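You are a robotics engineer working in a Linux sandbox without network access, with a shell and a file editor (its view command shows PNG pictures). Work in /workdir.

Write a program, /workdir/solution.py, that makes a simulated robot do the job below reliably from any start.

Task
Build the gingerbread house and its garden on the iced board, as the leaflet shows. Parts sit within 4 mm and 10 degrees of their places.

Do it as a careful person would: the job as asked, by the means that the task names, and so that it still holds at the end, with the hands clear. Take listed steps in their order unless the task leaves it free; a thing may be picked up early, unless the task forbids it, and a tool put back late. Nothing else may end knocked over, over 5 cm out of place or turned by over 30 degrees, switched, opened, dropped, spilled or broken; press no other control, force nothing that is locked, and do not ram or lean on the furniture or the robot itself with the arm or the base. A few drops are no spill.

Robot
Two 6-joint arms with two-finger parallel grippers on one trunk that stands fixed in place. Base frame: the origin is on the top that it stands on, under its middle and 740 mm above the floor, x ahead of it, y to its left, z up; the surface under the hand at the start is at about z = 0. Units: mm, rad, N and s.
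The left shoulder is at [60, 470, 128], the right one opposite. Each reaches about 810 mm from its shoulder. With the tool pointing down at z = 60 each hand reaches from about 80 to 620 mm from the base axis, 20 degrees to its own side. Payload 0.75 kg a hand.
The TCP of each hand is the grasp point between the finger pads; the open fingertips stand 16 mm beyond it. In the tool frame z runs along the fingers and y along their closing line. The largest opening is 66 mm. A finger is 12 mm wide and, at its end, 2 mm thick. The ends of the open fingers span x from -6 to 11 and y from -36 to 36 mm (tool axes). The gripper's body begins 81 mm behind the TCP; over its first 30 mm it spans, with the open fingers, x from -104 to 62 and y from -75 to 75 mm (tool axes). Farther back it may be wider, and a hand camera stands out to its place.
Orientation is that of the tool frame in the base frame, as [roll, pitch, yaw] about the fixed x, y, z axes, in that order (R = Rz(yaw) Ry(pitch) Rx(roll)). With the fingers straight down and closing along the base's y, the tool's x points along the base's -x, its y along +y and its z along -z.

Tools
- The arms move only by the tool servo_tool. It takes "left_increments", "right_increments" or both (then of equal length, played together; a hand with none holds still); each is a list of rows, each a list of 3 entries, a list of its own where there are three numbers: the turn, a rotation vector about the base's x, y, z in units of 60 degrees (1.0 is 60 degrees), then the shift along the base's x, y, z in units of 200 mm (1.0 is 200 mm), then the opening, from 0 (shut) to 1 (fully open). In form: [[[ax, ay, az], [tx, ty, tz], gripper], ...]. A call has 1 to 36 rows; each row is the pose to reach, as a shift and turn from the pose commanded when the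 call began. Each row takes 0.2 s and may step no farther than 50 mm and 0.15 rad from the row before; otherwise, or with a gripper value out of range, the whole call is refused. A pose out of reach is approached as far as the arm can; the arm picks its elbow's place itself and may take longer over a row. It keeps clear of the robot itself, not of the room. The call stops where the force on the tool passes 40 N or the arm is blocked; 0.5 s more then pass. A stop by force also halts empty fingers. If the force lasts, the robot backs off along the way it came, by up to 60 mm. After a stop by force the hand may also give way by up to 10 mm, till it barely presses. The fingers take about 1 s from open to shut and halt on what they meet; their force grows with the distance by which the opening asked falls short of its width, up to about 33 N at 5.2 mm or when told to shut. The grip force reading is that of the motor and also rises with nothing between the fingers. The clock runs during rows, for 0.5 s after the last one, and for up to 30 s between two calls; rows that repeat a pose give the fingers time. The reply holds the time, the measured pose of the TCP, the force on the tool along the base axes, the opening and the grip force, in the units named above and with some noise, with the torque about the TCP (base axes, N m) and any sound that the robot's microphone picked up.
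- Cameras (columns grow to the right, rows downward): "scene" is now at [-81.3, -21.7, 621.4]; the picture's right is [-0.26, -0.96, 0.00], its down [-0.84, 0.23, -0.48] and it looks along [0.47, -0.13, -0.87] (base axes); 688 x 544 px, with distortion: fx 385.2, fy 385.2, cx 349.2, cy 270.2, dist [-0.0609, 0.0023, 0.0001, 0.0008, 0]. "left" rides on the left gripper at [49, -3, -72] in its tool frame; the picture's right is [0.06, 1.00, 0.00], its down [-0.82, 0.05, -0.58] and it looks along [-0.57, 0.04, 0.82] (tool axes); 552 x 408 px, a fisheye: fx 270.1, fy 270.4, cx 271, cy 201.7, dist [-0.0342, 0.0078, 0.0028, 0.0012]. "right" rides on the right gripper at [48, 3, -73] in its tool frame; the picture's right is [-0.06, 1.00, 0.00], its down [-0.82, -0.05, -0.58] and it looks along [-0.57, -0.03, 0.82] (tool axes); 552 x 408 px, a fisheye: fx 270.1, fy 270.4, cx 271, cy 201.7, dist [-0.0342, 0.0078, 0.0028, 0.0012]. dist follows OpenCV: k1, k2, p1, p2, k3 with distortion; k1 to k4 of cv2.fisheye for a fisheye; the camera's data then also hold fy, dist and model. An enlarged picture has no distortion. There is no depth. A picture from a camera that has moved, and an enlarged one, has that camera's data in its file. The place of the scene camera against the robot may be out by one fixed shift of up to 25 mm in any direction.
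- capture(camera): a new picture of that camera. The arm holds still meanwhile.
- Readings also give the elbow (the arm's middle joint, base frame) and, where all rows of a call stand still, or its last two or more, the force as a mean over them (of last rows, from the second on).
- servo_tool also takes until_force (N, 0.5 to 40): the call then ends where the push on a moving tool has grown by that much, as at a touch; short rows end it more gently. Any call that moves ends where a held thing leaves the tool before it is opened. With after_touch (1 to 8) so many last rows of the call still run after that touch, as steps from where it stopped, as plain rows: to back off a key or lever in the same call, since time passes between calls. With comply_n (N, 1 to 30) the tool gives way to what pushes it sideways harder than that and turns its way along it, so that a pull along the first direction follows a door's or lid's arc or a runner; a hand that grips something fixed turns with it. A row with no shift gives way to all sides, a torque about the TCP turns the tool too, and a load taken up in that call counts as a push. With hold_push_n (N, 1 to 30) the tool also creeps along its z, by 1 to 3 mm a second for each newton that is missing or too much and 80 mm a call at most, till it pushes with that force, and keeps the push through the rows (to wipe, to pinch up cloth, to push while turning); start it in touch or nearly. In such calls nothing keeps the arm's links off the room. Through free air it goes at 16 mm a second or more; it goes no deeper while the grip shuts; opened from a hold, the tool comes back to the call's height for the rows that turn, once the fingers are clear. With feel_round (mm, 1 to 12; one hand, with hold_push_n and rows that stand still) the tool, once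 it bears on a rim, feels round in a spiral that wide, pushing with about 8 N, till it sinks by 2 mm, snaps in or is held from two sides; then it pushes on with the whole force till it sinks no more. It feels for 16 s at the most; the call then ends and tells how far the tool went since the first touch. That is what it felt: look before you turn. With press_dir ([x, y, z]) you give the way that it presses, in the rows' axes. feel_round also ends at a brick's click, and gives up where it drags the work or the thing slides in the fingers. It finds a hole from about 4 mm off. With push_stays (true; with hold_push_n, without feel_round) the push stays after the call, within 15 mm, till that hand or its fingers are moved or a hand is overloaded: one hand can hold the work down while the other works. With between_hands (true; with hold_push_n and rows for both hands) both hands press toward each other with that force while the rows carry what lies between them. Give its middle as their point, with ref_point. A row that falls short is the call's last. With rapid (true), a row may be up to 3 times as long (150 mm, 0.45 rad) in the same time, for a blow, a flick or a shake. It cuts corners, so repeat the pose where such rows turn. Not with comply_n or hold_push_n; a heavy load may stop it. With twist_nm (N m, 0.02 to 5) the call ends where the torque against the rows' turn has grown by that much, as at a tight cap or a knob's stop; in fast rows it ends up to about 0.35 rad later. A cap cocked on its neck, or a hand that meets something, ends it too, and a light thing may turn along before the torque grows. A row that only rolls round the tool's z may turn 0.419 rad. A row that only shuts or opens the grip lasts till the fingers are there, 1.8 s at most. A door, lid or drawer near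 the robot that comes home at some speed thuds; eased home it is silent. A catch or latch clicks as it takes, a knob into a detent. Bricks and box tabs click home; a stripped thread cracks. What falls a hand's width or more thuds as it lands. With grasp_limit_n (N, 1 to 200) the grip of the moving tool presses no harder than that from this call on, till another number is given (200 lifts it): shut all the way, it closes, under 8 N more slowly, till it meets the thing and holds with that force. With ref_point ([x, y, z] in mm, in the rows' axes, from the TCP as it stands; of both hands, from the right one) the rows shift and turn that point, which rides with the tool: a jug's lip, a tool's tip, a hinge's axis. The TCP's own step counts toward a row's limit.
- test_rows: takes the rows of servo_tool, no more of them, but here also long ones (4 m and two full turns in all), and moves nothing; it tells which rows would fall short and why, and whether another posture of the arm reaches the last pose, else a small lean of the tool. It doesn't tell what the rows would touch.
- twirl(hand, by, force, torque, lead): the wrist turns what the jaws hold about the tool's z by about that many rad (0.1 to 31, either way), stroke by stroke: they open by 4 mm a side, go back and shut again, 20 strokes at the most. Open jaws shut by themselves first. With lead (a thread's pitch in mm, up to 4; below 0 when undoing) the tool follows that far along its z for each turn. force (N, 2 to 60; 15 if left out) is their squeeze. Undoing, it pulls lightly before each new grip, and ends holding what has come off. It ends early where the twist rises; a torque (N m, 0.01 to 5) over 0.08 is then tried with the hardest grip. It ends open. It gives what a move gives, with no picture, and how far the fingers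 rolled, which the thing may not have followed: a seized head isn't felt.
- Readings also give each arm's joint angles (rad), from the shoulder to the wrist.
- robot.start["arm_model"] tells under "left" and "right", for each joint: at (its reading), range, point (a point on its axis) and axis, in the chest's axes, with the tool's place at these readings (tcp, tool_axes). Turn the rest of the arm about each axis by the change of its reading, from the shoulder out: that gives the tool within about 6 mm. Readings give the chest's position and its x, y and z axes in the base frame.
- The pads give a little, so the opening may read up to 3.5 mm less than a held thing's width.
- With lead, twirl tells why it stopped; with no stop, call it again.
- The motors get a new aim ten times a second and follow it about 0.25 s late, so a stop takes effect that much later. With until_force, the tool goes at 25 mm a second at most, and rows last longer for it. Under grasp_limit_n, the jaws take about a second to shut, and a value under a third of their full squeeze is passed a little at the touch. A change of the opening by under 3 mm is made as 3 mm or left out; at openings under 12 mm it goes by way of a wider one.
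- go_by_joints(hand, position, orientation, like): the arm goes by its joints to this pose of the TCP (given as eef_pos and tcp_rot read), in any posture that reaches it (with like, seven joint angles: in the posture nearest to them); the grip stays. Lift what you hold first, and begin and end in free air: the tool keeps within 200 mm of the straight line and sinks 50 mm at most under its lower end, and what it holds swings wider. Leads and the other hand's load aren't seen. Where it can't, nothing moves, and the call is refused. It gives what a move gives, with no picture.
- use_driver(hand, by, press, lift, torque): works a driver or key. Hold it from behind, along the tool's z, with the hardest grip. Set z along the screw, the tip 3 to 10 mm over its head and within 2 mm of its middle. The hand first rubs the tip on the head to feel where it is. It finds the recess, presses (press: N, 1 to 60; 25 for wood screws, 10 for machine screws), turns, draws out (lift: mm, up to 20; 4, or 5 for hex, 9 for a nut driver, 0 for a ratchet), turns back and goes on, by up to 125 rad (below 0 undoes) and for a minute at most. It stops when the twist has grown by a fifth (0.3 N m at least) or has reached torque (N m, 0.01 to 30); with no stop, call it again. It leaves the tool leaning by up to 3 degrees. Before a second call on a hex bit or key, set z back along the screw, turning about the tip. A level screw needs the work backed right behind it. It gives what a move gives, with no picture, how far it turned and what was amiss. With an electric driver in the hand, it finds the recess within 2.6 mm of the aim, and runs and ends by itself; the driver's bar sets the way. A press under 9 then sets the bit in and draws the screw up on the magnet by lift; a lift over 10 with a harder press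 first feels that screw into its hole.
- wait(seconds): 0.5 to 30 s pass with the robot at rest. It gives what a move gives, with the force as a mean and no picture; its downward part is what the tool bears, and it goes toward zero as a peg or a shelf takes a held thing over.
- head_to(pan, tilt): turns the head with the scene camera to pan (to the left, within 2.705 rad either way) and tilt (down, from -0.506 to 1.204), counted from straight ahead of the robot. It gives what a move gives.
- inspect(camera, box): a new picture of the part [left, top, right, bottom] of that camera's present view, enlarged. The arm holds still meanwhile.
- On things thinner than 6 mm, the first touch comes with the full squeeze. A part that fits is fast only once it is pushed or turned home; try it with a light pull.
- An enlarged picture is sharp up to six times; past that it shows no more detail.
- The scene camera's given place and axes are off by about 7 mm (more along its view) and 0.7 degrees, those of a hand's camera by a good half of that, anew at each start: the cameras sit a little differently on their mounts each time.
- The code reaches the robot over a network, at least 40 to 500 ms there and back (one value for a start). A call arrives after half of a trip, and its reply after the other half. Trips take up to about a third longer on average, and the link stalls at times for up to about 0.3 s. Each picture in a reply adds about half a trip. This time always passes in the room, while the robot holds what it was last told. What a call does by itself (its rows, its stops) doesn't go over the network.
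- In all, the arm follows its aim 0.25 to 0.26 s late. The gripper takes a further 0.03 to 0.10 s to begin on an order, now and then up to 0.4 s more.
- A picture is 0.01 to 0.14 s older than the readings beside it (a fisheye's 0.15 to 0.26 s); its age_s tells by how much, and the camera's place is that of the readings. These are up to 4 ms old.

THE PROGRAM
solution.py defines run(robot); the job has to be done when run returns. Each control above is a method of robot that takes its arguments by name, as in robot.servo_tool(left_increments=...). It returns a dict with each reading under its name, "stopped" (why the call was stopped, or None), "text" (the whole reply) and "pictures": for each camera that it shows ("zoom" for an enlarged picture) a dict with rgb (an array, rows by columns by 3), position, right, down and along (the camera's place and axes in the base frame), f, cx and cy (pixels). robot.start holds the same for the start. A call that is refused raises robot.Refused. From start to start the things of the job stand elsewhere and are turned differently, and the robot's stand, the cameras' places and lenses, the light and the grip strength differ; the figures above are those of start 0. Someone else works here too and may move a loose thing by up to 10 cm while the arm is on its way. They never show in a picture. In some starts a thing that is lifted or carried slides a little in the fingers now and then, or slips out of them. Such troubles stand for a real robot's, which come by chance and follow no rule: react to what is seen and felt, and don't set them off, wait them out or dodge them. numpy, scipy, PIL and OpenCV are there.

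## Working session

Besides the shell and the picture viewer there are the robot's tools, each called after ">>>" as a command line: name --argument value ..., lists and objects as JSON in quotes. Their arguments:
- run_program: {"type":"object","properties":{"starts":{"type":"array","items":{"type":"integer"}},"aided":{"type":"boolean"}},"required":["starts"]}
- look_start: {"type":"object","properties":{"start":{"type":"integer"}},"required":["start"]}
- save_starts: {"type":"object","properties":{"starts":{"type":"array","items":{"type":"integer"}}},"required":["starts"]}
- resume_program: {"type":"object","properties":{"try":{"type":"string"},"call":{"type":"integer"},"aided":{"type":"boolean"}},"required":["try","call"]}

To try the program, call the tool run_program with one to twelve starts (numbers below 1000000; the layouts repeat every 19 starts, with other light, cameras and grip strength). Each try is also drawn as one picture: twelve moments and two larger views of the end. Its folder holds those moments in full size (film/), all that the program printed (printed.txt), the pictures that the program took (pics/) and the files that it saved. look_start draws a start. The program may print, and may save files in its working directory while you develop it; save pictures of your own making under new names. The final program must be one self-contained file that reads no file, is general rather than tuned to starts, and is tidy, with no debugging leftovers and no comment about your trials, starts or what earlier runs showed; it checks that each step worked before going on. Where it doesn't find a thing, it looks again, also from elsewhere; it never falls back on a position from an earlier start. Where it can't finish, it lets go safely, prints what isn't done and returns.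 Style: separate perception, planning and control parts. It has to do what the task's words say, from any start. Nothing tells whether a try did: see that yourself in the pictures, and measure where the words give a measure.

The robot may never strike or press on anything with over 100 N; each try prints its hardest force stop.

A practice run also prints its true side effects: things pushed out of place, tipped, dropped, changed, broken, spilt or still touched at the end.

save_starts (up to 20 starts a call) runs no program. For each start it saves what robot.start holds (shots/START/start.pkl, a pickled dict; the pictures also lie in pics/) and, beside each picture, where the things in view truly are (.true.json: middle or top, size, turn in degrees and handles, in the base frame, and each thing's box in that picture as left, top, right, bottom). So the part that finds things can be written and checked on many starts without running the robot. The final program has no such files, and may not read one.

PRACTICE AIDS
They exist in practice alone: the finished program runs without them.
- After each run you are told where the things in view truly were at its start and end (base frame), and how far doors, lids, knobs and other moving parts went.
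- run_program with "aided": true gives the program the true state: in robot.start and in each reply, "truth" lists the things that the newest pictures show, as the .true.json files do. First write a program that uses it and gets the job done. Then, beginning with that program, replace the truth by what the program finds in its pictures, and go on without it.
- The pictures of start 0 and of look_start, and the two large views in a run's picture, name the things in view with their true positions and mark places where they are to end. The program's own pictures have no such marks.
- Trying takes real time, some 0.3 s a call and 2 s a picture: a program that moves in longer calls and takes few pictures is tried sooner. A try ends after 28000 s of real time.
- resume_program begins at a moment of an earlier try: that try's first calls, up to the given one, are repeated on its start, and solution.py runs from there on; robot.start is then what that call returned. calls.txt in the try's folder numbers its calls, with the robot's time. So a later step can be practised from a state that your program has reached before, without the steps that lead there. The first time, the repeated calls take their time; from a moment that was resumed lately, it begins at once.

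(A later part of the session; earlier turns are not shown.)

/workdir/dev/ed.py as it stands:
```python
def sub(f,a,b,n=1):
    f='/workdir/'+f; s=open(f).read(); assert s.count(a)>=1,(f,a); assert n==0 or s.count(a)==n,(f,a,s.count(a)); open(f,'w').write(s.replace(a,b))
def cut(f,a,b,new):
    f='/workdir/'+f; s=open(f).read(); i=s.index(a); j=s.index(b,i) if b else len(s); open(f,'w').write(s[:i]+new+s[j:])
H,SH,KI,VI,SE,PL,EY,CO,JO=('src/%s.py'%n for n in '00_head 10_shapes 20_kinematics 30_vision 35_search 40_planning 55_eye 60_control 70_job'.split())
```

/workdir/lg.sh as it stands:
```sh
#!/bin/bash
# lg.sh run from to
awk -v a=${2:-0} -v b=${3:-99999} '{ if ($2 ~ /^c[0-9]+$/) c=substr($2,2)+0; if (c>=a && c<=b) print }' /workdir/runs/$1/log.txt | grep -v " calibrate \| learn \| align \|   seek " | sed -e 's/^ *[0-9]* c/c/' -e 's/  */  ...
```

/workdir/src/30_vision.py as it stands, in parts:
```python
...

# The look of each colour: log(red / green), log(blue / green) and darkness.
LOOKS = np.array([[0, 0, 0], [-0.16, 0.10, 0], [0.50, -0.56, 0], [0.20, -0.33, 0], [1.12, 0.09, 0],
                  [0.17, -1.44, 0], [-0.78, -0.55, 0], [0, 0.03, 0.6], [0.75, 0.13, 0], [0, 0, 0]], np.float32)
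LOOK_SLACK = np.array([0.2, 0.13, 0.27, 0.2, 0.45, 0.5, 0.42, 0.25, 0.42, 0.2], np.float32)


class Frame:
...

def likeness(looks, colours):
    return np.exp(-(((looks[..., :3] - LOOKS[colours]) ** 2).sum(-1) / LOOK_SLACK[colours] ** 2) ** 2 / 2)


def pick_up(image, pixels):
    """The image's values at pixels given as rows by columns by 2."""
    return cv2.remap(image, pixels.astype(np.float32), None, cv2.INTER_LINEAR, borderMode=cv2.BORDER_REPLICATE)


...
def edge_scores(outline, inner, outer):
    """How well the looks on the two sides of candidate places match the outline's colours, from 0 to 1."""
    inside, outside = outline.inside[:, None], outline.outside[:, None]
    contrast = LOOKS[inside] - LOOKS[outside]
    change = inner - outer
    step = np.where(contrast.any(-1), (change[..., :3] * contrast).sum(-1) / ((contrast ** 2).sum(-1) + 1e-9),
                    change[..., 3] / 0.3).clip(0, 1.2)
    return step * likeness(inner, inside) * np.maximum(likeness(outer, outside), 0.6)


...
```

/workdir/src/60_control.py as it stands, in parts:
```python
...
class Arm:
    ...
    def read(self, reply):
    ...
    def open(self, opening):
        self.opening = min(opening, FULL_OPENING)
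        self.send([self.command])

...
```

```bash
cd /workdir; cat src/70_job.py; cat dev/devlog.py
```

```text
# ======================================================================================================================
# The job
# ======================================================================================================================

def misplacement(part, goal):
    """How far a part is from a goal, as a share of what is accepted."""
    twists = np.array([between(pose, part.world) for pose in goal @ symmetries(part.name)])
    distance = np.linalg.norm(part.centre - apply(goal, part.shape.centre))
    angle = np.linalg.norm(twists[:, 3:5] if is_round(part.name) else twists[:, 3:], axis=1).min()
    return max(distance / 3.2, angle / (8 * DEG))


class Job:
    TRIES, HOVER = 7, 13.0

    def __init__(self, robot):
        self.robot, self.scene, self.seats = robot, Scene(), leaflet_seats()
        self.arms = [Arm(robot, side) for side in ARM_SIDES]
        self.columns = [Thing("mast")] + [Thing("pedestal", shift(*arm.linkage.shoulder[:2])) for arm in self.arms]
        self.head, self.clutter = None, np.zeros(Heights.SIZE, np.float32)

    # Getting ready

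    def wake(self):
        """Bring the arms out of the scene camera's way, and find the things."""
        for arm in self.arms:
            rise = np.linspace(0, max(245 - arm.tool.pose[2, 3], 0), 3)
            arm.follow([arm.linkage.raised(arm.joints, rise), [arm.home]], BRISK)
        self.robot.head_to(pan=0, tilt=1.05)
        self.head = Eye(self.robot, "scene")
        for arm in self.arms:
            arm.eye = Eye(self.robot, arm.side, arm.hand)
            self.scene.grippers += [arm.hand, *arm.fingers]
        self.scene.search(self.head, [self.scene.board])
        self.scene.level(self.head)
        self.take_stock()

    def calibrate(self, arm):
        """Learn where the hand's camera sits from the fingers, and the arm's errors from the board."""
        board = self.scene.board
        for visit in range(12):
            if len(arm.model.sightings) < 6:
                self.travel(arm, self.planner(arm).vantage(arm, board.centre))
                if visit == 0:
                    self.align_eye(arm)
                arm.rest()
                arm.tool.doubt = spread(15, 4)
                fit = Fit([arm.tool], [(arm.eye.view(board.points), [board])], self.scene.bodies)
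                spans = np.array([0, 0, 0, 9, 9, 6]) / (1 + len(arm.model.sightings) / 2)
                if verdict(fit.scan(arm.eye.frame.world, spans).refine((20, 12, 8, 5, 3)), [board]):
                    fit.accept()
                    misfit = arm.model.learn(arm.joints, arm.tool.pose, arm.tool.doubt)
                    LOG("learn", arm.side, misfit)
                LOG("calibrate", arm.side, fit.departure() / np.repeat([1, DEG], 3), fit=fit)
                arm.correct(np.eye(4))
        self.travel(arm, arm.home)

    def align_eye(self, arm):
        arm.eye.frame.doubt = spread(3.5, 0.8)
        for opening in (20, 42, FULL_OPENING):
            arm.open(opening)
            arm.rest()
            ends = box((-15, 15), np.multiply(SIDES, opening / 2 + 18), (-22, 22), BLACK)[0]
            fit = Fit([arm.eye.frame], [(arm.eye.view(apply(arm.tool.pose, ends)), arm.fingers)], arm.fingers)
            if verdict(fit.seek(arm.eye.frame.world, (9, 9, 8, 0, 0, 0)), arm.fingers):
                fit.accept()
            else:
                fit.undo()
            LOG("align", arm.side, fit.departure() / np.repeat([1, DEG], 3), fit=fit)

    # Looking and moving

    def take_stock(self):
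        """With the arms out of the way, check the known things, search for lost ones and map what else is about."""
        for arm in sorted(self.arms, key=self.check_cargo) * 3:
            if np.abs(arm.joints - arm.home).max() > 0.05:
                with contextlib.suppress(Setback):
                    self.travel(arm, arm.home)
            self.check_cargo(arm)
        view = self.head.view()
        self.scene.review(self.head, view)
        self.clutter = Heights.of_clutter(Novelty(view, self.scene.bodies), self.columns)

    def check_cargo(self, arm):
        if arm.cargo and arm.width < 0.4 * arm.grasp.widths:
            self.scene.lose(arm.cargo)
            arm.cargo = None
        return arm.cargo is not None

    def planner(self, arm=None, without=None):
        """A planner among all things but the given one; for one arm's moves, the other hand is among them."""
        bodies = self.columns + (self.scene.bodies if arm else self.scene.known)
        bodies = [body for body in bodies if body is not without and not (arm and body.rides_on(arm.tool))]
        return Planner(Heights(self.clutter, bodies), self.arms)

    def travel(self, arm, joints, descend=True):
        cargo = apply(arm.cargo.pose, skin(arm.cargo.name)) if arm.cargo else np.zeros((0, 3))
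        legs = self.planner(arm).route(arm, arm.joints, joints, max(arm.width, arm.opening), cargo)
        if legs is None and joints is arm.home:
            legs = [arm.linkage.raised(arm.joints, np.arange(0.0, 181, 20)), [joints]]
        if legs is None:
            arm.mishaps.append(joints)
            raise Setback("there is no free way")
        arm.follow(legs[:None if descend else 2], STEADY if arm.cargo else BRISK)

    def sight(self, arm, focus, eyes):
        """Pictures of some points, with the tool's pose and doubt as the arm's model gives them."""
        arm.rest()
        arm.correct(np.eye(4))
        arm.tool.doubt = arm.model.doubt(arm.joints) + spread(0.6, 0.15)
        return [eye.view(surroundings(focus, 18)) for eye in eyes]

    def sight_board(self, arm, focus):
        """Pictures of some points by the board, from which the poses of the board and the tool are corrected."""
        board, views = self.scene.board, self.sight(arm, focus, (arm.eye, self.head))
        board.doubt_rest(1)
        fit = Fit([board, arm.tool], [(view, [board]) for view in views], self.scene.bodies).refine()
        LOG("  board", fit.departure()[:6] / np.repeat([1, DEG], 3), arm=arm, fit=fit)
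        if verdict(fit, [board]) is False:
            fit.undo()
            raise Setback("the board isn't where it was")
        fit.accept()
        return views

    def locate(self, arm, part, views, leans=(0,)):
        """Correct the poses of a part and of the tool from pictures. Gives the verdict on the part."""
        LOG("shot", self, arm, part, views)
        held = part.parent in [other.tool for other in self.arms]
        if held:
            carry = carry_twist(shift(*-PAD) @ part.pose)
            part.doubt = carry @ spread((1, 0.4, 1), 1 if part.name in BISCUITS else 2) @ carry.T
        else:
            part.doubt_rest(2)
        sights = [(view, [part] + arm.fingers * (view.mount is None)) for view in views]
        fit = Fit([part, arm.tool], sights, self.scene.bodies)
        fit.seek(part.parent.pose @ shift(*PAD), (16, 0, 16, 0, 12, 0), leans) if held else fit.refine()
        verdicts = [verdict(fit, [part], view) for view in views]
        seen = any(verdicts) or (False if False in verdicts else None)
        LOG("locate", part.name, seen, fit.departure()[:6] / np.repeat([1, DEG], 3), arm=arm, fit=fit, part=part)
        fit.accept() if seen else fit.undo()
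        arm.trust_look()
        return seen

    # Handling a part

    def take(self, arm, part, grasp, way):
        """Grip a part, coming from the side to which the way points."""
        arm.opening = opening = min(grasp.widths + 2 * FINGER_GAP, FULL_OPENING)
        self.travel(arm, arm.joints_for(shift(*way) @ part.world @ grasp.poses))
        if self.locate(arm, part, self.sight(arm, part.points, [arm.eye])) is False:
            arm.mishaps.append(arm.joints)
            raise Setback(f"the {part.name} isn't where it was")
        tool = part.world @ grasp.poses
        arm.glide([shift(*way) @ tool, tool], SLOW)
        arm.settle(tool, shift(*PAD), (1.8, 1.3, 1.8))
        if np.linalg.norm(arm.miss(tool, shift(*PAD))[:3]) < 3.5:
            arm.shut(squeeze(part.name))
        LOG("gripped", part.name, arm.width, grasp.widths, arm.miss(tool, shift(*PAD)) / np.repeat([1, DEG], 3))
        if abs(arm.width - grasp.widths + 0.5) > 2.5 + 0.05 * grasp.widths:
            arm.mishaps.append(arm.joints)
            arm.open(opening)
            arm.glide([shift(*way) @ arm.tool.pose], SLOW)
            raise Setback(f"the fingers missed the {part.name}")
        slide = arm.miss(tool, shift(*PAD)) * (1, 0, 1, 0, 1, 0)
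        part.parent, part.pose = arm.tool, inverse(grasp.poses @ shift(*PAD) @ from_twist(slide) @ shift(*-PAD))
        arm.cargo, arm.grasp = part, grasp

    def release(self, arm, way):
        arm.cargo = None
        arm.open(arm.grasp.widths + 2 * FINGER_GAP)
        arm.glide([shift(*way) @ arm.tool.pose], SLOW)

    def look_at_cargo(self, arm, goal, sight, leans=(0,)):
        """Find how the cargo sits in the fingers. Tells whether it has slid since the last look."""
        part, before = arm.cargo, arm.cargo.pose
        if not self.check_cargo(arm):
            raise Setback(f"the {part.name} slipped out")
        views = sight(arm, np.r_[part.points, apply(goal, part.shape.points)])
        arm.tool.doubt = arm.tool.doubt + spread(0.015 * np.linalg.norm((goal - part.world)[:3, 3]), 0)
        if self.locate(arm, part, views, leans) is False:
            raise Setback(f"the {part.name} isn't seen in the fingers")
        return np.abs(between(before, part.pose) / np.repeat([1, DEG], 3)).max() > 4

    def display(self, arm):
        """Show the cargo to the scene camera, in case it has slid far."""
        self.travel(arm, self.planner(arm).display(arm, self.head))
        self.look_at_cargo(arm, arm.cargo.world, self.sight_both, (0, -22, 22, -44, 44))

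    def sight_both(self, arm, focus):
        return self.sight(arm, focus, (arm.eye, self.head))

    def set_down(self, arm, goal, aside, parent):
        """Carry the cargo over its goal, line it up by sight, lower it and let go."""
        part, way, sight = arm.cargo, way_out(goal), self.sight_board if parent else self.sight_both
        place = Frame(goal)
        place.attach(parent)

        def tool(height, offset=0):
            return shift(*height * way + offset) @ place.world @ inverse(part.pose)

        for descend in (False, True):
            self.travel(arm, arm.joints_for(tool(self.HOVER, aside)), descend)
            slid = self.look_at_cargo(arm, place.world, sight)
            if slid and np.isinf(self.planner(arm).costs(arm, place.world[None], arm.held)):
                raise Setback(f"the {part.name} has slid in the fingers")
        arm.settle(tool(self.HOVER), part.pose, (1.2, 1.0, 3))
        for height in (4.5, 0.6):
            if np.abs(arm.miss(tool(height), part.pose)[:2]).max() < 3:
                arm.glide([tool(height)], GENTLE, touching=True)
            miss = arm.miss(tool(height), part.pose)
            LOG("lowered", part.name, miss / np.repeat([1, DEG], 3))
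            if miss[2] > 3.5:
                arm.mishaps.append(arm.joints)
                arm.glide([tool(self.HOVER)], SLOW)
                raise Setback(f"the {part.name} didn't go home")
        part.parent, part.pose, part.showing = parent, place.pose, None
        self.release(arm, arm.grasp.lifts * way)
        if self.locate(arm, part, sight(arm, part.points)) is False:
            raise Setback(f"the {part.name} didn't stay")
        LOG("placed", part.name, between(place.world, part.world) / np.repeat([1, DEG], 3))

    def hand_over(self, plan):
        giver, part = plan.arm, plan.arm.cargo
        self.travel(giver, giver.joints_for(plan.goal @ inverse(part.pose)))
        self.look_at_cargo(giver, plan.goal, self.sight_both)
        self.take(plan.taker, part, plan.taking, -60 * (part.world @ plan.taking.poses)[:3, 2])
        self.release(giver, -60 * giver.tool.pose[:3, 2])

    # The leaflet's steps

    def goal_of(self, seat):
        return self.scene.board.world @ seat.pose

    def filler(self, seat):
        """The part that sits in a seat, if one does."""
        return next((part for part in self.scene.known
                     if part.name == seat.name and misplacement(part, self.goal_of(seat)) < 1), None)

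    def next_seat(self):
        """The first empty seat, or the first for the part that is in a hand."""
        names = [arm.cargo.name for arm in self.arms if arm.cargo]
        return next((seat for seat in self.seats if seat.name in (names or [seat.name]) and not self.filler(seat)), None)

    def choose(self, seat):
        """The part for a seat, and the plan for it."""
        goal, options = self.goal_of(seat), []
        for arm in self.arms:
            if arm.cargo:
                return arm.cargo, self.planner(without=arm.cargo).plan(seat.name, {arm: arm.held}, goal)
        seated = [self.filler(other) for other in self.seats]
        parts = [part for part in self.scene.known if part.name == seat.name and part not in seated]
        in_the_way = [part for part in parts if np.linalg.norm(part.centre - apply(goal, part.shape.centre)) < 18]
        for part in in_the_way or parts:
            planner = self.planner(without=part)
            options.append((part, planner.plan(seat.name, planner.holds(part), goal)))
        if not options:
            raise Setback(f"no {seat.name} is to be seen")
        return min(options, key=lambda option: option[1].cost)

    def fill(self, seat):
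        """Bring a part to a seat, or a stage nearer to it."""
        for arm in self.arms:
            if arm.cargo:
                self.display(arm)
        part, plan = self.choose(seat)
        if not plan.arm:
            raise Setback(f"the {part.name} can't be brought there")
        arm = plan.arm
        LOG("plan", seat.label, arm.side, plan.kind, plan.cost, to_twist(plan.grasp.poses), plan.grasp.lifts)
        if not arm.cargo:
            self.scene.confirm(self.head, part)
            if part.lost:
                raise Setback(f"the {part.name} has moved")
            way = way_out(part.world)
            self.take(arm, part, plan.grasp, plan.grasp.lifts * way)
            arm.glide([shift(*20 * way) @ arm.tool.pose], SLOW)
        if plan.kind == "hand":
            self.hand_over(plan)
        elif plan.kind == "top":
            self.set_down(arm, plan.goal, 0, None)
        else:
            board = self.scene.board
            self.set_down(arm, plan.goal, board.pose[:3, :3] @ seat.aside, board)

    def build(self):
        tries = dict.fromkeys((seat.label for seat in self.seats), 0)
        while (seat := self.next_seat()) and tries[seat.label] < self.TRIES:
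            tries[seat.label] += 1
            LOG("step", seat.label, job=self)
            try:
                self.fill(seat)
            except Setback as setback:
                print(f"{seat.label}: {setback}")
            self.take_stock()
        return [seat.label for seat in self.seats if not self.filler(seat)]


def run(robot):
    job = Job(robot)
    job.wake()
    for arm in job.arms:
        job.calibrate(arm)
    job.take_stock()
    missing = job.build()
    print("Not done: " + ", ".join(missing) if missing else "The house and its garden are built.")


import time as _time, pickle as _pickle, os as _os, traceback as _tb
np.set_printoptions(suppress=True, linewidth=220, precision=1)
_S = dict(n=0, t0=_time.time(), robot=None, steps=0)
def _fmt(a):
    if isinstance(a, (float, np.floating)): return '%.2f' % a
    return str(a)
def _w(line):
    with open('log.txt', 'a') as f: f.write(line + '\n')
def _draw(fit, view):
    im = np.ascontiguousarray(view.rgb[:, :, ::-1].astype(np.uint8))
    for o, found, w in fit.matches:
        if o.view is view:
            px = view.project(apply(o.body.world, o.points))[0]; e = misfit(o, found, [])[0] - fit.swellings.get(o[:2], 0)
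            for p, ee, ww in zip(px, e, w):
                c = (0, 255, 0) if ww > 0 and abs(ee) < max(1.5, 0.6 * view.f / view.project(o.body.centre)[1]) else (0, 160, 255) if ww > 0 else (255, 0, 255)
                cv2.circle(im, (int(p[0] * 8), int(p[1] * 8)), 8, c, -1, cv2.LINE_AA, 3)
    return cv2.resize(im, (int(im.shape[1] * 544 / im.shape[0]), 544))
def _true(part):
    T = _S['robot'].truth; job = _S.get('job')
    b = [t for t in T if 'board' in t['name']]; c = [t for t in T if t['name'].endswith(part.name) or part.name + ' ' in t['name']]
    if b and job: _S['off'] = np.r_[np.array(b[0]['centre'])[:2] - job.scene.board.centre[:2], 0]
    if not c or 'off' not in _S: return ''
    t = min(c, key=lambda t: np.linalg.norm(np.array(t['centre']) - part.centre - _S['off']))
    e = (part.centre + _S['off'] - t['centre']) @ part.world[:3, :3]
    return ' ERR %s tilt %.0f/%s' % (e.round(1), np.degrees(np.arccos(min(part.world[2, 2], 1))), t['tilt'])
def LOG(tag, *a, fit=None, arm=None, job=None, part=None):
    R = _S['robot']
    if tag == 'move':
        with open('moves.pkl', 'ab') as f: _pickle.dump((R.n, *a), f)
        return
    if tag == 'shot':
        _os.makedirs('shots', exist_ok=True)
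        with open('shots/%03d.pkl' % (_S['n'] + 1), 'wb') as f: _P(f).dump((*a, R.truth))
        return
    line = '%4d c%d %s ' % (_time.time() - _S['t0'], R.n, tag) + ' '.join(map(_fmt, a))
    if arm is not None: line += ' corr ' + str(between(arm.model.tool(arm.joints), arm.tool.pose) / np.repeat([1, DEG], 3))
    if fit is not None:
        _S['n'] += 1
        line += ' #%d ' % _S['n'] + ' | '.join(' '.join('%d/%d' % fit.support(t, v) for t in ts[:4]) for v, ts in fit.sights)
        _os.makedirs('fits', exist_ok=True)
        cv2.imwrite('fits/%03d.jpg' % _S['n'], np.hstack([_draw(fit, v) for v, _ in fit.sights]), [1, 85])
    if part is not None and R.truth: line += _true(part)
    if job is not None:
        _S['job'] = job
        _S['steps'] += 1
        _os.makedirs('state', exist_ok=True)
        with open('state/%d.pkl' % R.n, 'wb') as f: _P(f).dump(job)
        if _S['steps'] > DEV.get('steps', 999): _w(line); raise _Done
    _w(line)
class _Done(Exception): pass
class _P(_pickle.Pickler):
    def persistent_id(s, o):
        if o is _S['robot']: return 'robot'
        if isinstance(o, Shape): return next(k for k, v in SHAPES.items() if v is o)
        if isinstance(o, type) and globals().get(o.__name__) is o: return 'class ' + o.__name__
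        if o is cv2: return 'cv2'
        if o is cv2.fisheye: return 'fisheye'
    def reducer_override(s, o):
        if isinstance(o, View): return View, (dict(f=o.f, cx=o.middle[0], cy=o.middle[1], rgb=o.rgb.astype(np.uint8)), o.camera, o.cast, o.mount)
        if isinstance(o, np.ndarray) and o.shape == tuple(Heights.SIZE) and o.dtype == np.float32: return np.asarray, (o.astype(np.int16), np.dtype('float32'))
        return NotImplemented
_vi = View.__init__
def _vi2(s, p, c, cast, m=None): _vi(s, p, c, cast, m); s.cast = cast
View.__init__ = _vi2
class _U(_pickle.Unpickler):
    def persistent_load(s, k):
        if k.startswith('class '): return globals()[k[6:]]
        return {'robot': _S['robot'], 'cv2': cv2, 'fisheye': cv2.fisheye}.get(k) or SHAPES[k]
class _Robot:
    def __init__(s, r): s.r = r; s.n = DEV.get('call', 0); s.start = r.start; s.Refused = r.Refused; s.spent = 0; s.truth = {}
    def __getattr__(s, name):
        def call(**k):
            t = _time.time()
            try: r = getattr(s.r, name)(**k)
            finally: s.n += 1; s.spent += _time.time() - t
            extra = [l for l in r['text'].split('\n') if not l.startswith(('left', 'right', 'time_s', 'chest', 'head pan')) and name in ('servo_tool', 'go_by_joints') and l.strip()]
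            if r.get('stopped') or extra: _w('     c%d !! %s %s' % (s.n, r.get('stopped'), ' / '.join(extra)[:300]))
            if 'truth' in r:
                s.truth = r['truth']
                with open('truth.pkl', 'ab') as f: _pickle.dump((s.n, r['truth']), f)
            return r
        return call
_run, _print = run, print
def print(*a): _w('     PRINT ' + ' '.join(map(str, a))); _print(*a)
def run(robot):
    R = _S['robot'] = _Robot(robot)
    try:
        if 'resume' in DEV:
            job = _U(open('/workdir/runs/%s/state/%d.pkl' % (DEV['resume'], DEV['call']), 'rb')).load()
            DEV.get('then', lambda job: print(job.build()))(job)
        else: DEV.get('run', _run)(R)
    except _Done: pass
    except Exception: _w(_tb.format_exc()); raise
    finally: print('real %.0f s, robot calls %.0f s, cpu %.0f s' % (_time.time() - _S['t0'], R.spent, _time.process_time()))
```

```bash
cd /workdir; cat dev/rp.py; cat show.py; cat dev/ed.py; cat dev/t23.py; python show.py runs/018_start0 0.6 136 143 149 150
```

```text
"""replay locate on saved shots: python dev/rp.py mode run[:n,n] ..."""
import sys, glob, os, types, pickle
src=''.join(open(f).read() for f in sorted(glob.glob('/workdir/src/[0-9]*.py')))+open('/workdir/dev/devlog.py').read()
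M=types.ModuleType('solution'); sys.modules['solution']=M; M.DEV={}
exec(compile(src,'solution','exec'),M.__dict__); globals().update({k:v for k,v in M.__dict__.items() if not k.startswith('__') and k!='print'})
last={}
def LOG(tag,*a,fit=None,**k):
    last[tag.strip()]=(a,fit)
M.LOG=LOG
class R: truth=[]
M._S['robot']=R
def load(f):
    job,arm,part,views,truth=M._U(open(f,'rb')).load(); R.truth=truth; M._S['job']=job
    return job,arm,part,views
def shots(specs):
    for s in specs:
        run,_,ns=s.partition(':')
        for d in sorted(glob.glob('/workdir/runs/'+run)):
            for f in ([f'{d}/shots/{int(n):03d}.pkl' for n in ns.split(',')] if ns else sorted(glob.glob(d+'/shots/*.pkl'))):
                yield os.path.basename(d).replace('start','')+':'+f[-7:-4],f
def mont(ims,sc=0.75):
    ims=[cv2.resize(im,None,fx=sc,fy=sc,interpolation=cv2.INTER_AREA) for im in ims]; rows=[[]]
    for im in ims:
        if sum(i.shape[1] for i in rows[-1])+im.shape[1]>1560 and rows[-1]: rows.append([])
        rows[-1].append(im)
    rows=[np.hstack(r) for r in rows]; W=max(r.shape[1] for r in rows)
    cv2.imwrite('/workdir/v/a.png',np.vstack([np.pad(r,((0,0),(0,W-r.shape[1]),(0,0))) for r in rows]))
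def pic(fit,name):
    im=np.hstack([M._draw(fit,v) for v,_ in fit.sights]); cv2.putText(im,name,(4,22),0,.8,(0,255,255),2); return im
U=np.repeat([1,DEG],3)
if __name__=='__main__':
    mode=sys.argv[1]; ims=[]; shares=[]
    for name,f in shots(sys.argv[2:]):
        job,arm,part,views=load(f); held=part.parent in [a.tool for a in job.arms]; p0=part.pose.copy()
        seen=job.locate(arm,part,views); fit=last['locate'][1]
        sup=[fit.support(part,v) for v in views]; dep=last['locate'][0][2]
        shares.append([m/max(s,1) if s>=20 else np.nan for m,s in sup]+[np.nan]*(2-len(sup)))
        odd=seen is not True or np.abs(dep[:3]).max()>2.2 or np.nanmin(shares[-1])<0.65
        if mode!='odd' or odd: print(name,part.name,'held' if held else 'rest',seen,dep,last.pop('seek',[['']])[0][0],' '.join('%d/%d'%s for s in sup),M._true(part))
        if mode=='pic': ims.append(pic(fit,name))
    print('n',len(shares),'quantiles',np.nanpercentile(shares,[2,10,50],axis=0).T.round(2).tolist())
    if ims: mont(ims)
import sys,glob,cv2,numpy as np
d=glob.glob('/workdir/runs/'+sys.argv[1]+'*')[0] if '_' not in sys.argv[1] else '/workdir/runs/'+sys.argv[1]
sc=float(sys.argv[2]); ims=[]
for n in sys.argv[3:]:
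    im=cv2.imread(f'{d}/fits/{int(n):03d}.jpg'); im=cv2.resize(im,None,fx=sc,fy=sc,interpolation=cv2.INTER_AREA)
    cv2.putText(im,n,(4,18),0,.6,(0,255,255),2); ims.append(im)
rows=[[]]
for im in ims:
    if sum(i.shape[1] for i in rows[-1])+im.shape[1]>1560 and rows[-1]: rows.append([])
    rows[-1].append(im)
rows=[np.hstack(r) for r in rows]; W=max(r.shape[1] for r in rows)
cv2.imwrite('/workdir/v/a.png',np.vstack([np.pad(r,((0,0),(0,W-r.shape[1]),(0,0))) for r in rows]))
def sub(f,a,b,n=1):
    f='/workdir/'+f; s=open(f).read(); assert s.count(a)>=1,(f,a); assert n==0 or s.count(a)==n,(f,a,s.count(a)); open(f,'w').write(s.replace(a,b))
def cut(f,a,b,new):
    f='/workdir/'+f; s=open(f).read(); i=s.index(a); j=s.index(b,i) if b else len(s); open(f,'w').write(s[:i]+new+s[j:])
H,SH,KI,VI,SE,PL,EY,CO,JO=('src/%s.py'%n for n in '00_head 10_shapes 20_kinematics 30_vision 35_search 40_planning 55_eye 60_control 70_job'.split())
from rp import *
np.set_printoptions(precision=2)
for name,f in shots(sys.argv[1:]):
    job,arm,part,views=load(f); job.locate(arm,part,views); fit=last['locate'][1]
    for o,found,w in fit.matches:
        if o.body is part and o.view is views[0]:
            px=o.view.project(apply(o.body.world,o.points))[0]
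            a,b=(pick_up(o.view.looks,(px+s*2.5*o.normals)[:,None])[:,0] for s in (-1,1)); ra=pick_up(o.view.rgb,(px-2.5*o.normals)[:,None])[:,0]
            for i in np.flatnonzero(w==0)[::7]: print(name,part.name,o.inside[i],o.outside[i],a[i],b[i],ra[i].round(), o.view.cast)[ WARN:0@0.010] global loadsave.cpp:275 findDecoder imread_('/workdir/runs/runs/018_start0/fits/136.jpg'): can't open/read file: check file path/integrity
Traceback (most recent call last):
  File "/workdir/show.py", line 5, in <module>
    im=cv2.imread(f'{d}/fits/{int(n):03d}.jpg'); im=cv2.resize(im,None,fx=sc,fy=sc,interpolation=cv2.INTER_AREA)
                                                    ~~~~~~~~~~^^^^^^^^^^^^^^^^^^^^^^^^^^^^^^^^^^^^^^^^^^^^^^^^^^
cv2.error: OpenCV(4.12.0) /io/opencv/modules/imgproc/src/resize.cpp:4208: error: (-215:Assertion failed) !ssize.empty() in function 'resize'
```

View /workdir/v/a.png

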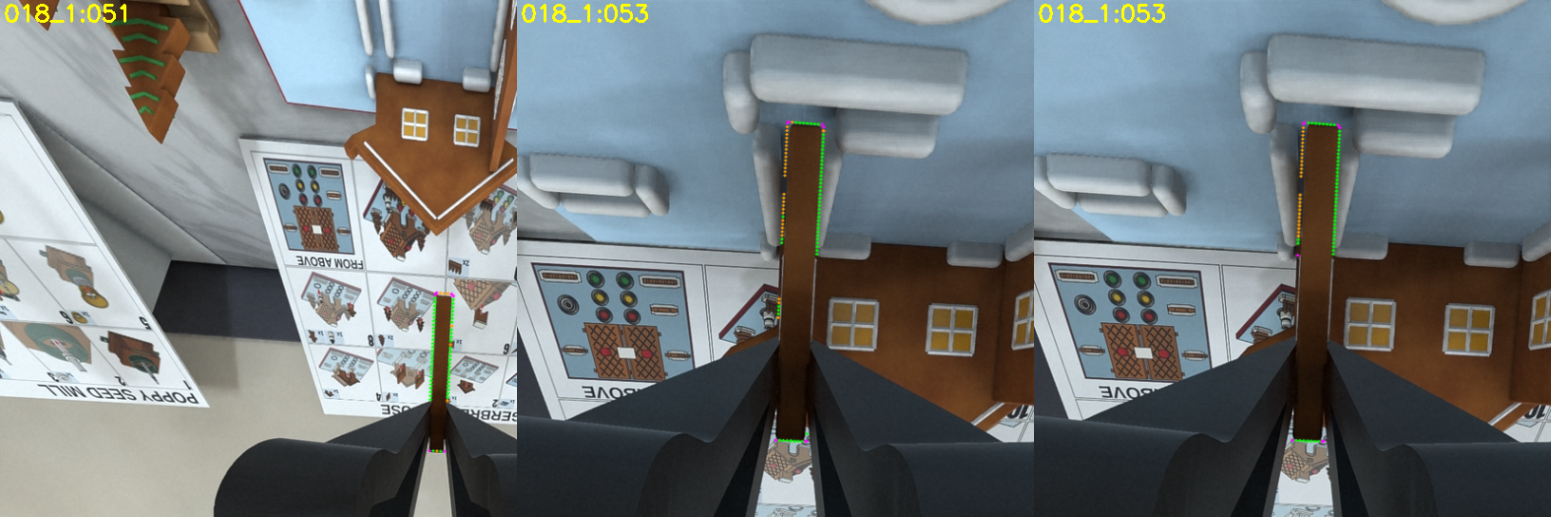

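```bash
cd /workdir/dev; python rp.py pic 018_start0:136,143,149,150 018_start4:151,165; python t23.py 018_start0:149,150 | head -30
```

```text
018_0:136 red gumdrop held False [-0.2  0.8 -0.4 -0.1 -0.2  0.2] [74, 66] 5/48 0/0  ERR [-0.4  0.2  2.1] tilt 0/0
018_0:143 red gumdrop rest False [-0.7 -0.  -0.  -0.   0.   0. ]  8/73 0/0  ERR [-0.3  0.9 -1.6] tilt 0/0
018_0:149 yellow gumdrop held False [-0.4 -1.3 -0.2 -0.2  0.1  0. ] [43, 38] 0/48 0/0 
018_0:150 yellow gumdrop held True [ 0.2 -0.1 -0.6 -0.9 -0.3 -0. ] [129, 115] 15/63 32/34 
018_4:151 yellow gumdrop held True [-0.3 -0.1 -4.7 -0.6 -0.1  0.1] [24, 27] 34/45 0/0 
018_4:165 yellow gumdrop rest False [-0.6 -0.9 -0.   0.  -0.  -0. ]  0/73 0/0 
n 6 quantiles [[0.0, 0.0, 0.11], [0.94, 0.94, 0.94]]
018_0:149 yellow gumdrop 5 1 [ 0.11 -0.32  0.26  4.  ] [ 0.07 -0.2   0.4   4.14] [48. 44. 31.] [-0.06  0.02]
018_0:149 yellow gumdrop 5 0 [ 0.17 -0.57  0.    4.64] [-0.11  0.05  0.    4.49] [99. 87. 47.] [-0.06  0.02]
018_0:149 yellow gumdrop 5 0 [ 0.14 -0.65  0.    4.87] [ 0.02 -0.03  0.    4.93] [125. 114.  57.] [-0.06  0.02]
018_0:149 yellow gumdrop 5 0 [ 0.15 -0.76  0.    4.91] [ 0.05 -0.14  0.    4.57] [130. 118.  53.] [-0.06  0.02]
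018_0:149 yellow gumdrop 5 1 [-0.01 -0.09  0.6   3.91] [-0.08  0.02  0.6   3.82] [43. 46. 42.] [-0.06  0.02]
018_0:150 yellow gumdrop 5 9 [ 0.15 -0.57  0.    4.61] [ 0.01 -0.02  0.    5.05] [92. 83. 44.] [-0.06  0.02]
018_0:150 yellow gumdrop 5 9 [ 0.11 -0.29  0.1   4.36] [ 0.   -0.01  0.    4.96] [70. 67. 48.] [-0.06  0.02]
018_0:150 yellow gumdrop 5 9 [ 0.17 -0.53  0.05  3.94] [ 0.03 -0.03  0.    4.64] [43. 37. 19.] [-0.06  0.02]
018_0:150 yellow gumdrop 5 9 [ 0.16 -0.59  0.    4.86] [ 0.02 -0.03  0.    4.94] [123. 111.  60.] [-0.06  0.02]
018_0:150 yellow gumdrop 5 9 [ 0.17 -0.64  0.    4.81] [ 0.02 -0.03  0.    4.96] [117. 104.  52.] [-0.06  0.02]
018_0:150 yellow gumdrop 5 9 [ 0.16 -0.78  0.    4.92] [ 0.02 -0.04  0.    4.96] [132. 118.  51.] [-0.06  0.02]
018_0:150 yellow gumdrop 5 9 [ 0.11 -0.44  0.03  4.26] [-0.    0.    0.    5.05] [60. 57. 33.] [-0.06  0.02]
```

View /workdir/v/a.png

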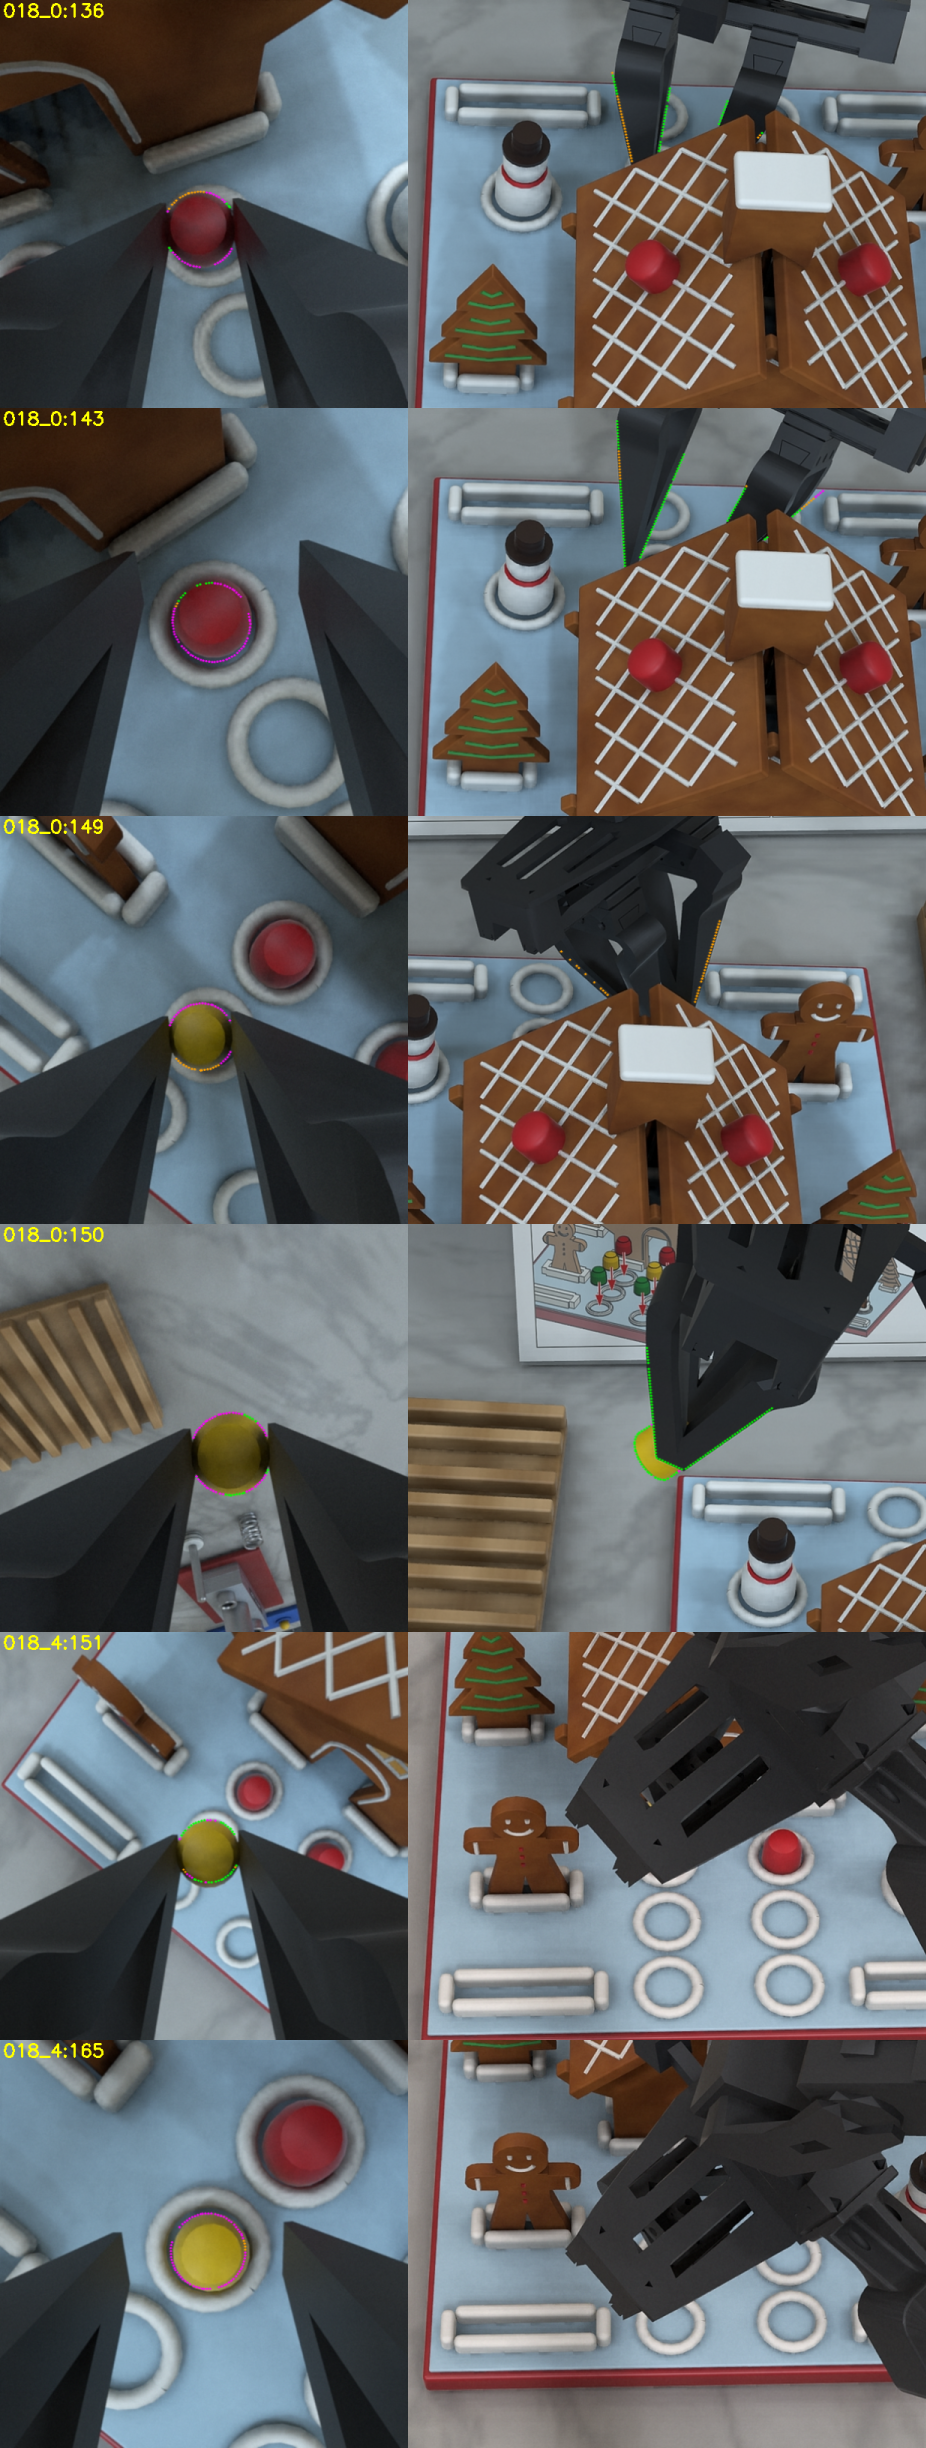

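```bash
cd /workdir; cp -r src src_bak1; python - <<'E'
exec(open('dev/ed.py').read())
sub(VI,'''# The look of each colour: log(red / green), log(blue / green) and darkness.
''','''# The look of each colour: log(red / green), log(blue / green) and darkness. Glossy sweets pale towards their rims.
''')
sub(VI,'''0.42, 0.25, 0.42, 0.2], np.float32)
''','''0.42, 0.25, 0.42, 0.2], np.float32)
PALEST = np.array([1, 1, 1, 1, 0.35, 0.3, 0.4, 1, 1, 1], np.float32)
''')
cut(VI,'def likeness(looks, colours):','def pick_up','''def saturation(looks, colours):
    """The share of the colours' full looks that comes nearest to the looks, as far as the colours can pale."""
    full = LOOKS[colours]
    return np.clip((looks[..., :3] * full).sum(-1) / ((full ** 2).sum(-1) + 1e-6), PALEST[colours], 1)[..., None]


def likeness(looks, colours):
    share = saturation(looks, colours)
    misses = (looks[..., :3] - share * LOOKS[colours]) / (0.2 + 0.8 * share)
    return np.exp(-((misses ** 2).sum(-1) / LOOK_SLACK[colours] ** 2) ** 2 / 2)


''')
sub(VI,'contrast = LOOKS[inside] - LOOKS[outside]','contrast = saturation(inner, inside) * LOOKS[inside] - LOOKS[outside]')
E
cd dev; time python rp.py odd '018_*' | cut -c1-150
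```

```text
018_0:110 snowman held True [ 0.   0.1  0.7 -0.1 -0.  -0. ] [185, 171] 31/53 72/78  ERR [ 0.4  0.9 -0. ] tilt 0/0
018_1:061 door gable held True [ 7.7  0.4 -0.1  0.3 -5.3 -0.1] [379, 367] 66/78 282/326  ERR [-0.  0. -0.] tilt 5/5
018_1:063 door gable held True [12.   0.1  2.3 -0.1 -9.2  0.2] [209, 432] 82/87 282/318  ERR [-0.8  0.8 -1. ] tilt 46/47
018_10:035 window gable held True [ 3.2  1.2  0.1  0.8 -0.7  0.2] [619, 588] 110/125 474/502  ERR [ 1.   0.7 -1.9] tilt 1/0
018_10:037 window gable held True [-4.  -0.   0.   0.   0.9 -0.1] [642, 611] 120/123 457/470  ERR [ 0.9 -0.2 -0.5] tilt 0/1
018_10:059 wall held True [ 2.4 -0.5  6.  -0.5 -0.6 -0.1] [289, 480] 71/81 316/334  ERR [ 1.   0.8 -0.9] tilt 45/46
018_10:069 wall held True [-12.2  -0.    2.1   0.    4.5  -0.3] [279, 456] 79/86 302/312  ERR [ 1.2  0.6 -0.6] tilt 46/46
018_10:071 wall held True [ 6.5  0.1  4.5  0.2 -7.8  0.1] [115, 122] 133/142  ERR [3.8 0.7 3.5] tilt 8/1
018_4:065 roof rest False [ 0.  0.  0. -0.  0. -0.] [380, 362] 0/137  ERR [86.9 26.3  0.2] tilt 0/0
018_4:101 tree held True [ 0.1  0.4 -3.1  0.3  0.5  0.1] [464, 441] 35/40 280/284  ERR [ 0.2  1.  -0.6] tilt 45/46
018_4:103 tree held True [ 0.3 -0.1  0.3  0.  -0.5 -0.5] [395, 377] 18/32 291/311  ERR [-0.6  0.5 -1. ] tilt 0/1
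018_4:154 yellow gumdrop held True [ 0.1 -0.2  6.7  2.7  1.5  0.9] [142, 161] 72/78 29/30 
018_4:159 yellow gumdrop held True [ 0.2 -0.3  6.3  2.5  1.1  0.9] [139, 156] 69/76 30/31 
018_7:089 chimney held True [ 0.1  2.6  1.7  4.4 -0.5 -0.5] [84, 78] 74/86 0/0  ERR [0.1 0.8 2.3] tilt 4/1
018_7:090 chimney held True [-0.3 -0.6 -3.2 -4.7  1.   0.5] [217, 211] 94/118 25/68  ERR [ 1.  -1.2  0.6] tilt 51/50
018_7:130 man held True [ 4.3  0.3 -2.1  0.1 -3.1 -0.1] [172, 150] 61/65 68/69  ERR [-1.3 -0.1 -0.3] tilt 3/4
018_7:131 man held True [ 3.2 -0.  -2.7  0.  -3.   0.1] [242, 246] 86/88 71/75  ERR [0.4 1.2 0.4] tilt 46/46
018_7:195 fence held True [  4.5  -0.4  -4.1  -0.7 -11.4  -0.1] [204, 366] 48/58 226/258  ERR [-0.7  0.1 -0.5] tilt 46/46
n 308 quantiles [[0.7, 0.83, 0.94], [0.71, 0.84, 0.95]]
real	2m29.977s
user	3m38.291s
sys	0m3.063s
```

```bash
cd /workdir; grep -n "#5[5-9] \|#6[0-9] \|#7[0-2] " runs/018_start10/log.txt | head -3; ./lg.sh 018_start10 100 999 190 | head -70
```

```text
109: 330 c128 locate wall True [ 0.3 -0.   0.4  0.2 -0.1  0. ] corr [-1.8 -0.1 -3.6  0.2 -0.1 -0. ] #55 93/96 | 9/14 0/0 0/0 ERR [-0.1  0.2  5.9] tilt 0/0
116: 365 c137 locate wall True [-0.1 -0.2 -0.5 -0.4 -0.3 -0.2] corr [ 0.6  0.9  0.3 -0.2  0.1 -0. ] #56 43/47 | 284/289 100/104 10/12 ERR [ 0.9 -0.8 -1. ] tilt 45/46
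119: 376 c140 locate wall True [-0.  -0.2 -0.  -0.1 -0.1  0.2] corr [ 0.2 -0.5  0.2 -0.4  0.1  0.2] #57 102/124 | 229/242 54/55 0/0 ERR [ 1.1  0.1 -0.2] tilt 0/1
c100 lowered wall [0.5 -0.3 0.1 -0.2 -0.1 0.2]
c101 lowered wall [-0.2 0.8 4. -0. 0.1 -0.2]
 PRINT left wall: the wall didn't go home
c104 step left wall
c107 locate wall True [-0. -0.1 0.1 -0.4 -0. -0.2] corr [0.4 1. 0.2 -0.1 0.1 -0.] #46 43/46 | 278/281 96/99 13/14 ERR [0.2 -1.6 -0.5] tilt 45/46
c107 plan left wall left seat 1.59 [3. -0. 44.6 -3.1 -0. 0.6] 40
c110 board [-0.1 0.3 -0. -0. 0. 0.] corr [1.3 -0.5 0.2 0.3 0.3 0.2] #47 564/574 | 624/630
c110 locate wall True [0.3 0.2 0.2 0.3 -0.2 0.1] corr [0.3 -0.1 -0.2 0.3 0.3 0.2] #48 71/77 | 23/23 0/0 0/0 ERR [0.3 0.7 -0.1] tilt 1/1
c113 board [0. 0.1 -0.2 -0. -0. -0.] corr [-2.1 -0.3 -3.7 0.2 -0.1 -0.1] #49 475/582 | 542/575
c113 locate wall True [0.3 -0.1 0.4 0.1 -0.2 0.] corr [-2.1 -0. -3.7 0.3 -0.1 -0.1] #50 88/94 | 2/18 0/0 0/0 ERR [-0.2 1.3 5.9] tilt 0/1
c114 settle left [-0.8 -0.6 0.1 -0.3 0. -0.1]
c115 lowered wall [-1. 0.5 1.7 0.1 0.3 0.2]
c116 lowered wall [-1.6 1.1 5.3 0.3 0.5 -0.]
 PRINT left wall: the wall didn't go home
c119 step left wall
c122 locate wall True [0. -0.1 -0.1 -0.3 -0.1 -0.1] corr [0.5 0.9 0.3 -0.2 0.1 -0.] #51 43/46 | 284/289 96/106 10/12 ERR [0.9 -1.2 -0.7] tilt 45/46
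c122 plan left wall left seat 3.07 [2.8 0. 44. -3.1 0. 0.6] 40
c125 board [-0. 0.1 0. 0. 0. 0.] corr [1.4 -0.4 0.4 0.3 0.3 0.3] #52 562/568 | 628/635
c125 locate wall True [0.2 0.3 0.2 0.3 -0.1 0.1] corr [0.3 -0.5 -0.1 0.3 0.4 0.3] #53 66/74 | 13/14 0/0 0/0 ERR [1. 0.7 0.2] tilt 1/1
c128 board [0. 0. -0.1 -0. -0. -0.] corr [-1.8 0. -3.6 0.2 -0.1 -0.] #54 486/592 | 536/565
c128 locate wall True [0.3 -0. 0.4 0.2 -0.1 0.] corr [-1.8 -0.1 -3.6 0.2 -0.1 -0.] #55 93/96 | 9/14 0/0 0/0 ERR [-0.1 0.2 5.9] tilt 0/0
c129 settle left [-0.9 -0.8 0.8 -0. 0.1 0.]
c130 lowered wall [0.3 -0.3 1.8 0.3 0. 0.4]
c131 lowered wall [-0.3 0.8 5.5 0.1 0.6 -0.1]
 PRINT left wall: the wall didn't go home
c134 step left wall
c137 locate wall True [-0.1 -0.2 -0.5 -0.4 -0.3 -0.2] corr [0.6 0.9 0.3 -0.2 0.1 -0.] #56 43/47 | 284/289 100/104 10/12 ERR [0.9 -0.8 -1.] tilt 45/46
c137 plan left wall left hand 4.44 [2.7 -0.1 43.8 -3.1 -0. 0.6] 40
c140 locate wall True [-0. -0.2 -0. -0.1 -0.1 0.2] corr [0.2 -0.5 0.2 -0.4 0.1 0.2] #57 102/124 | 229/242 54/55 0/0 ERR [1.1 0.1 -0.2] tilt 0/1
c142 locate wall True [-1.6 0.5 1. 0.9 1.1 0.3] corr [0.4 -0.1 0.7 0.1 0. -0.1] #58 179/196 ERR [0.2 0.1 -4.2] tilt 1/1
c144 settle right [0. 0. -0.7 -0.1 0.1 0.2]
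c145 gripped wall 5.10 6.80 [-1. -0.7 0. 0.1 -0.1 -0.2]
c151 step left wall
c154 locate wall True [2.3 -0.6 6.1 -0.8 -0.6 -0.] corr [1.2 -0. 0.4 0. 0.1 -0.1] #59 36/79 | 327/336 34/36 85/85 ERR [1. 1.1 -0.9] tilt 45/46
c154 plan left wall right seat 2.19 [-34.7 -0.1 47.5 0. 1.9 0.] 30
c158 board [-0.1 0.4 0.1 0. -0. -0.] corr [0. 0. 0. 0. 0. 0.] #60 0/0 | 164/172
c158 locate wall True [-0.3 0.1 -0.1 0.1 -0.1 -0.2] corr [0. 0. 0. 0. 0. 0.] #61 84/117 | 0/0 0/0 0/0 ERR [-0.6 -0.8 -0.1] tilt 0/1
c161 board [0.1 -0.3 -0.2 0. -0. 0.] corr [-3.9 0.1 -0.7 0.1 -0.1 -0.1] #62 367/403 | 175/238
c161 locate wall True [0.4 0.5 -0. 0.6 -0.1 -0.3] corr [-3.9 0.1 -0.7 0.1 -0.1 -0.1] #63 41/62 | 0/0 0/0 0/0 ERR [-0. 0.6 4.9] tilt 0/1
c162 settle right [0.3 -0.1 -1.2 -0.2 0.3 0.1]
c163 lowered wall [0.5 0.8 1.5 0.1 -0.2 0.1]
c164 lowered wall [1. 1.3 5.7 0.1 -0.7 0.2]
 PRINT left wall: the wall didn't go home
c168 step left wall
c171 locate wall True [-0.2 -0.9 -0.1 -1.2 0.3 0.3] corr [1.1 -0. 0.3 0.1 0.1 -0.1] #64 40/85 | 315/322 23/28 79/80 ERR [0.6 0.7 -0.9] tilt 45/46
c171 plan left wall right seat 3.68 [-34.6 -0.3 47.6 0. 1.9 0.] 30
c175 board [-0.1 0.4 0.1 0. 0. -0.] corr [0. 0. 0. 0. 0. 0.] #65 0/0 | 306/319
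c175 locate wall True [11.5 0.7 -2. 1. -3.8 0.3] corr [0. 0. 0. 0. 0. 0.] #66 92/101 | 0/0 0/0 0/0 ERR [8.7 -1.7 -2.1] tilt 4/2
c178 board [0.1 -0.5 -0. 0. 0. 0.] corr [-1.4 -0.1 0.3 0.2 -0.1 -0.1] #67 397/421 | 167/229
c178 locate wall True [0.2 0.1 -0. 0.1 -0.1 0.] corr [-1.4 -0.1 0.3 0.2 -0.1 -0.1] #68 52/67 | 0/0 0/0 0/0 ERR [10.1 0. -0.3] tilt 0/4
c179 settle right [-0.9 -0. -0.4 -0.2 -0.2 -0.1]
c180 lowered wall [-0. 0.8 1.6 0.1 -0.2 0.1]
c181 lowered wall [0.3 1.4 5.6 0.3 -0.3 0.1]
 PRINT left wall: the wall didn't go home
c185 step left wall
c188 locate wall True [-12.2 -0.1 2.2 -0.4 4.5 -0.3] corr [1.2 -0.1 0.3 0.1 0.1 -0.1] #69 66/84 | 307/312 24/24 81/83 ERR [1.2 0.9 -0.5] tilt 46/46
c188 plan left wall right hand 4.24 [-34.5 -0.2 47.8 0. 1.9 0.] 30
c191 locate wall True [-0.2 -0.4 0. -0.9 0.1 -0.] corr [1.3 0.5 0.2 0.1 0.1 -0.4] #70 60/99 | 281/290 39/44 79/81 ERR [0.9 0.7 -0.2] tilt 1/1
c193 locate wall True [-0.2 -0. 0.4 0. -0.1 -0.] corr [-0.2 0.1 0.1 -0. -0. 0.] #71 89/118 ERR [0.7 0.6 0.2] tilt 1/1
c194 settle left [-1.1 -0.7 -0.2 0.2 -0.1 -0.]
c195 gripped wall 5.10 6.80 [-0.9 -0.2 2.4 0.1 -0. 0.1]
 PRINT Not done: left wall, right wall, door gable, left roof, right roof, chimney, left tree, right tree, snowman, man, left red gumdrop, right red gumdrop, left yellow gumdrop, right yello
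 PRINT real 597 s, robot calls 516 s, cpu 69 s
```

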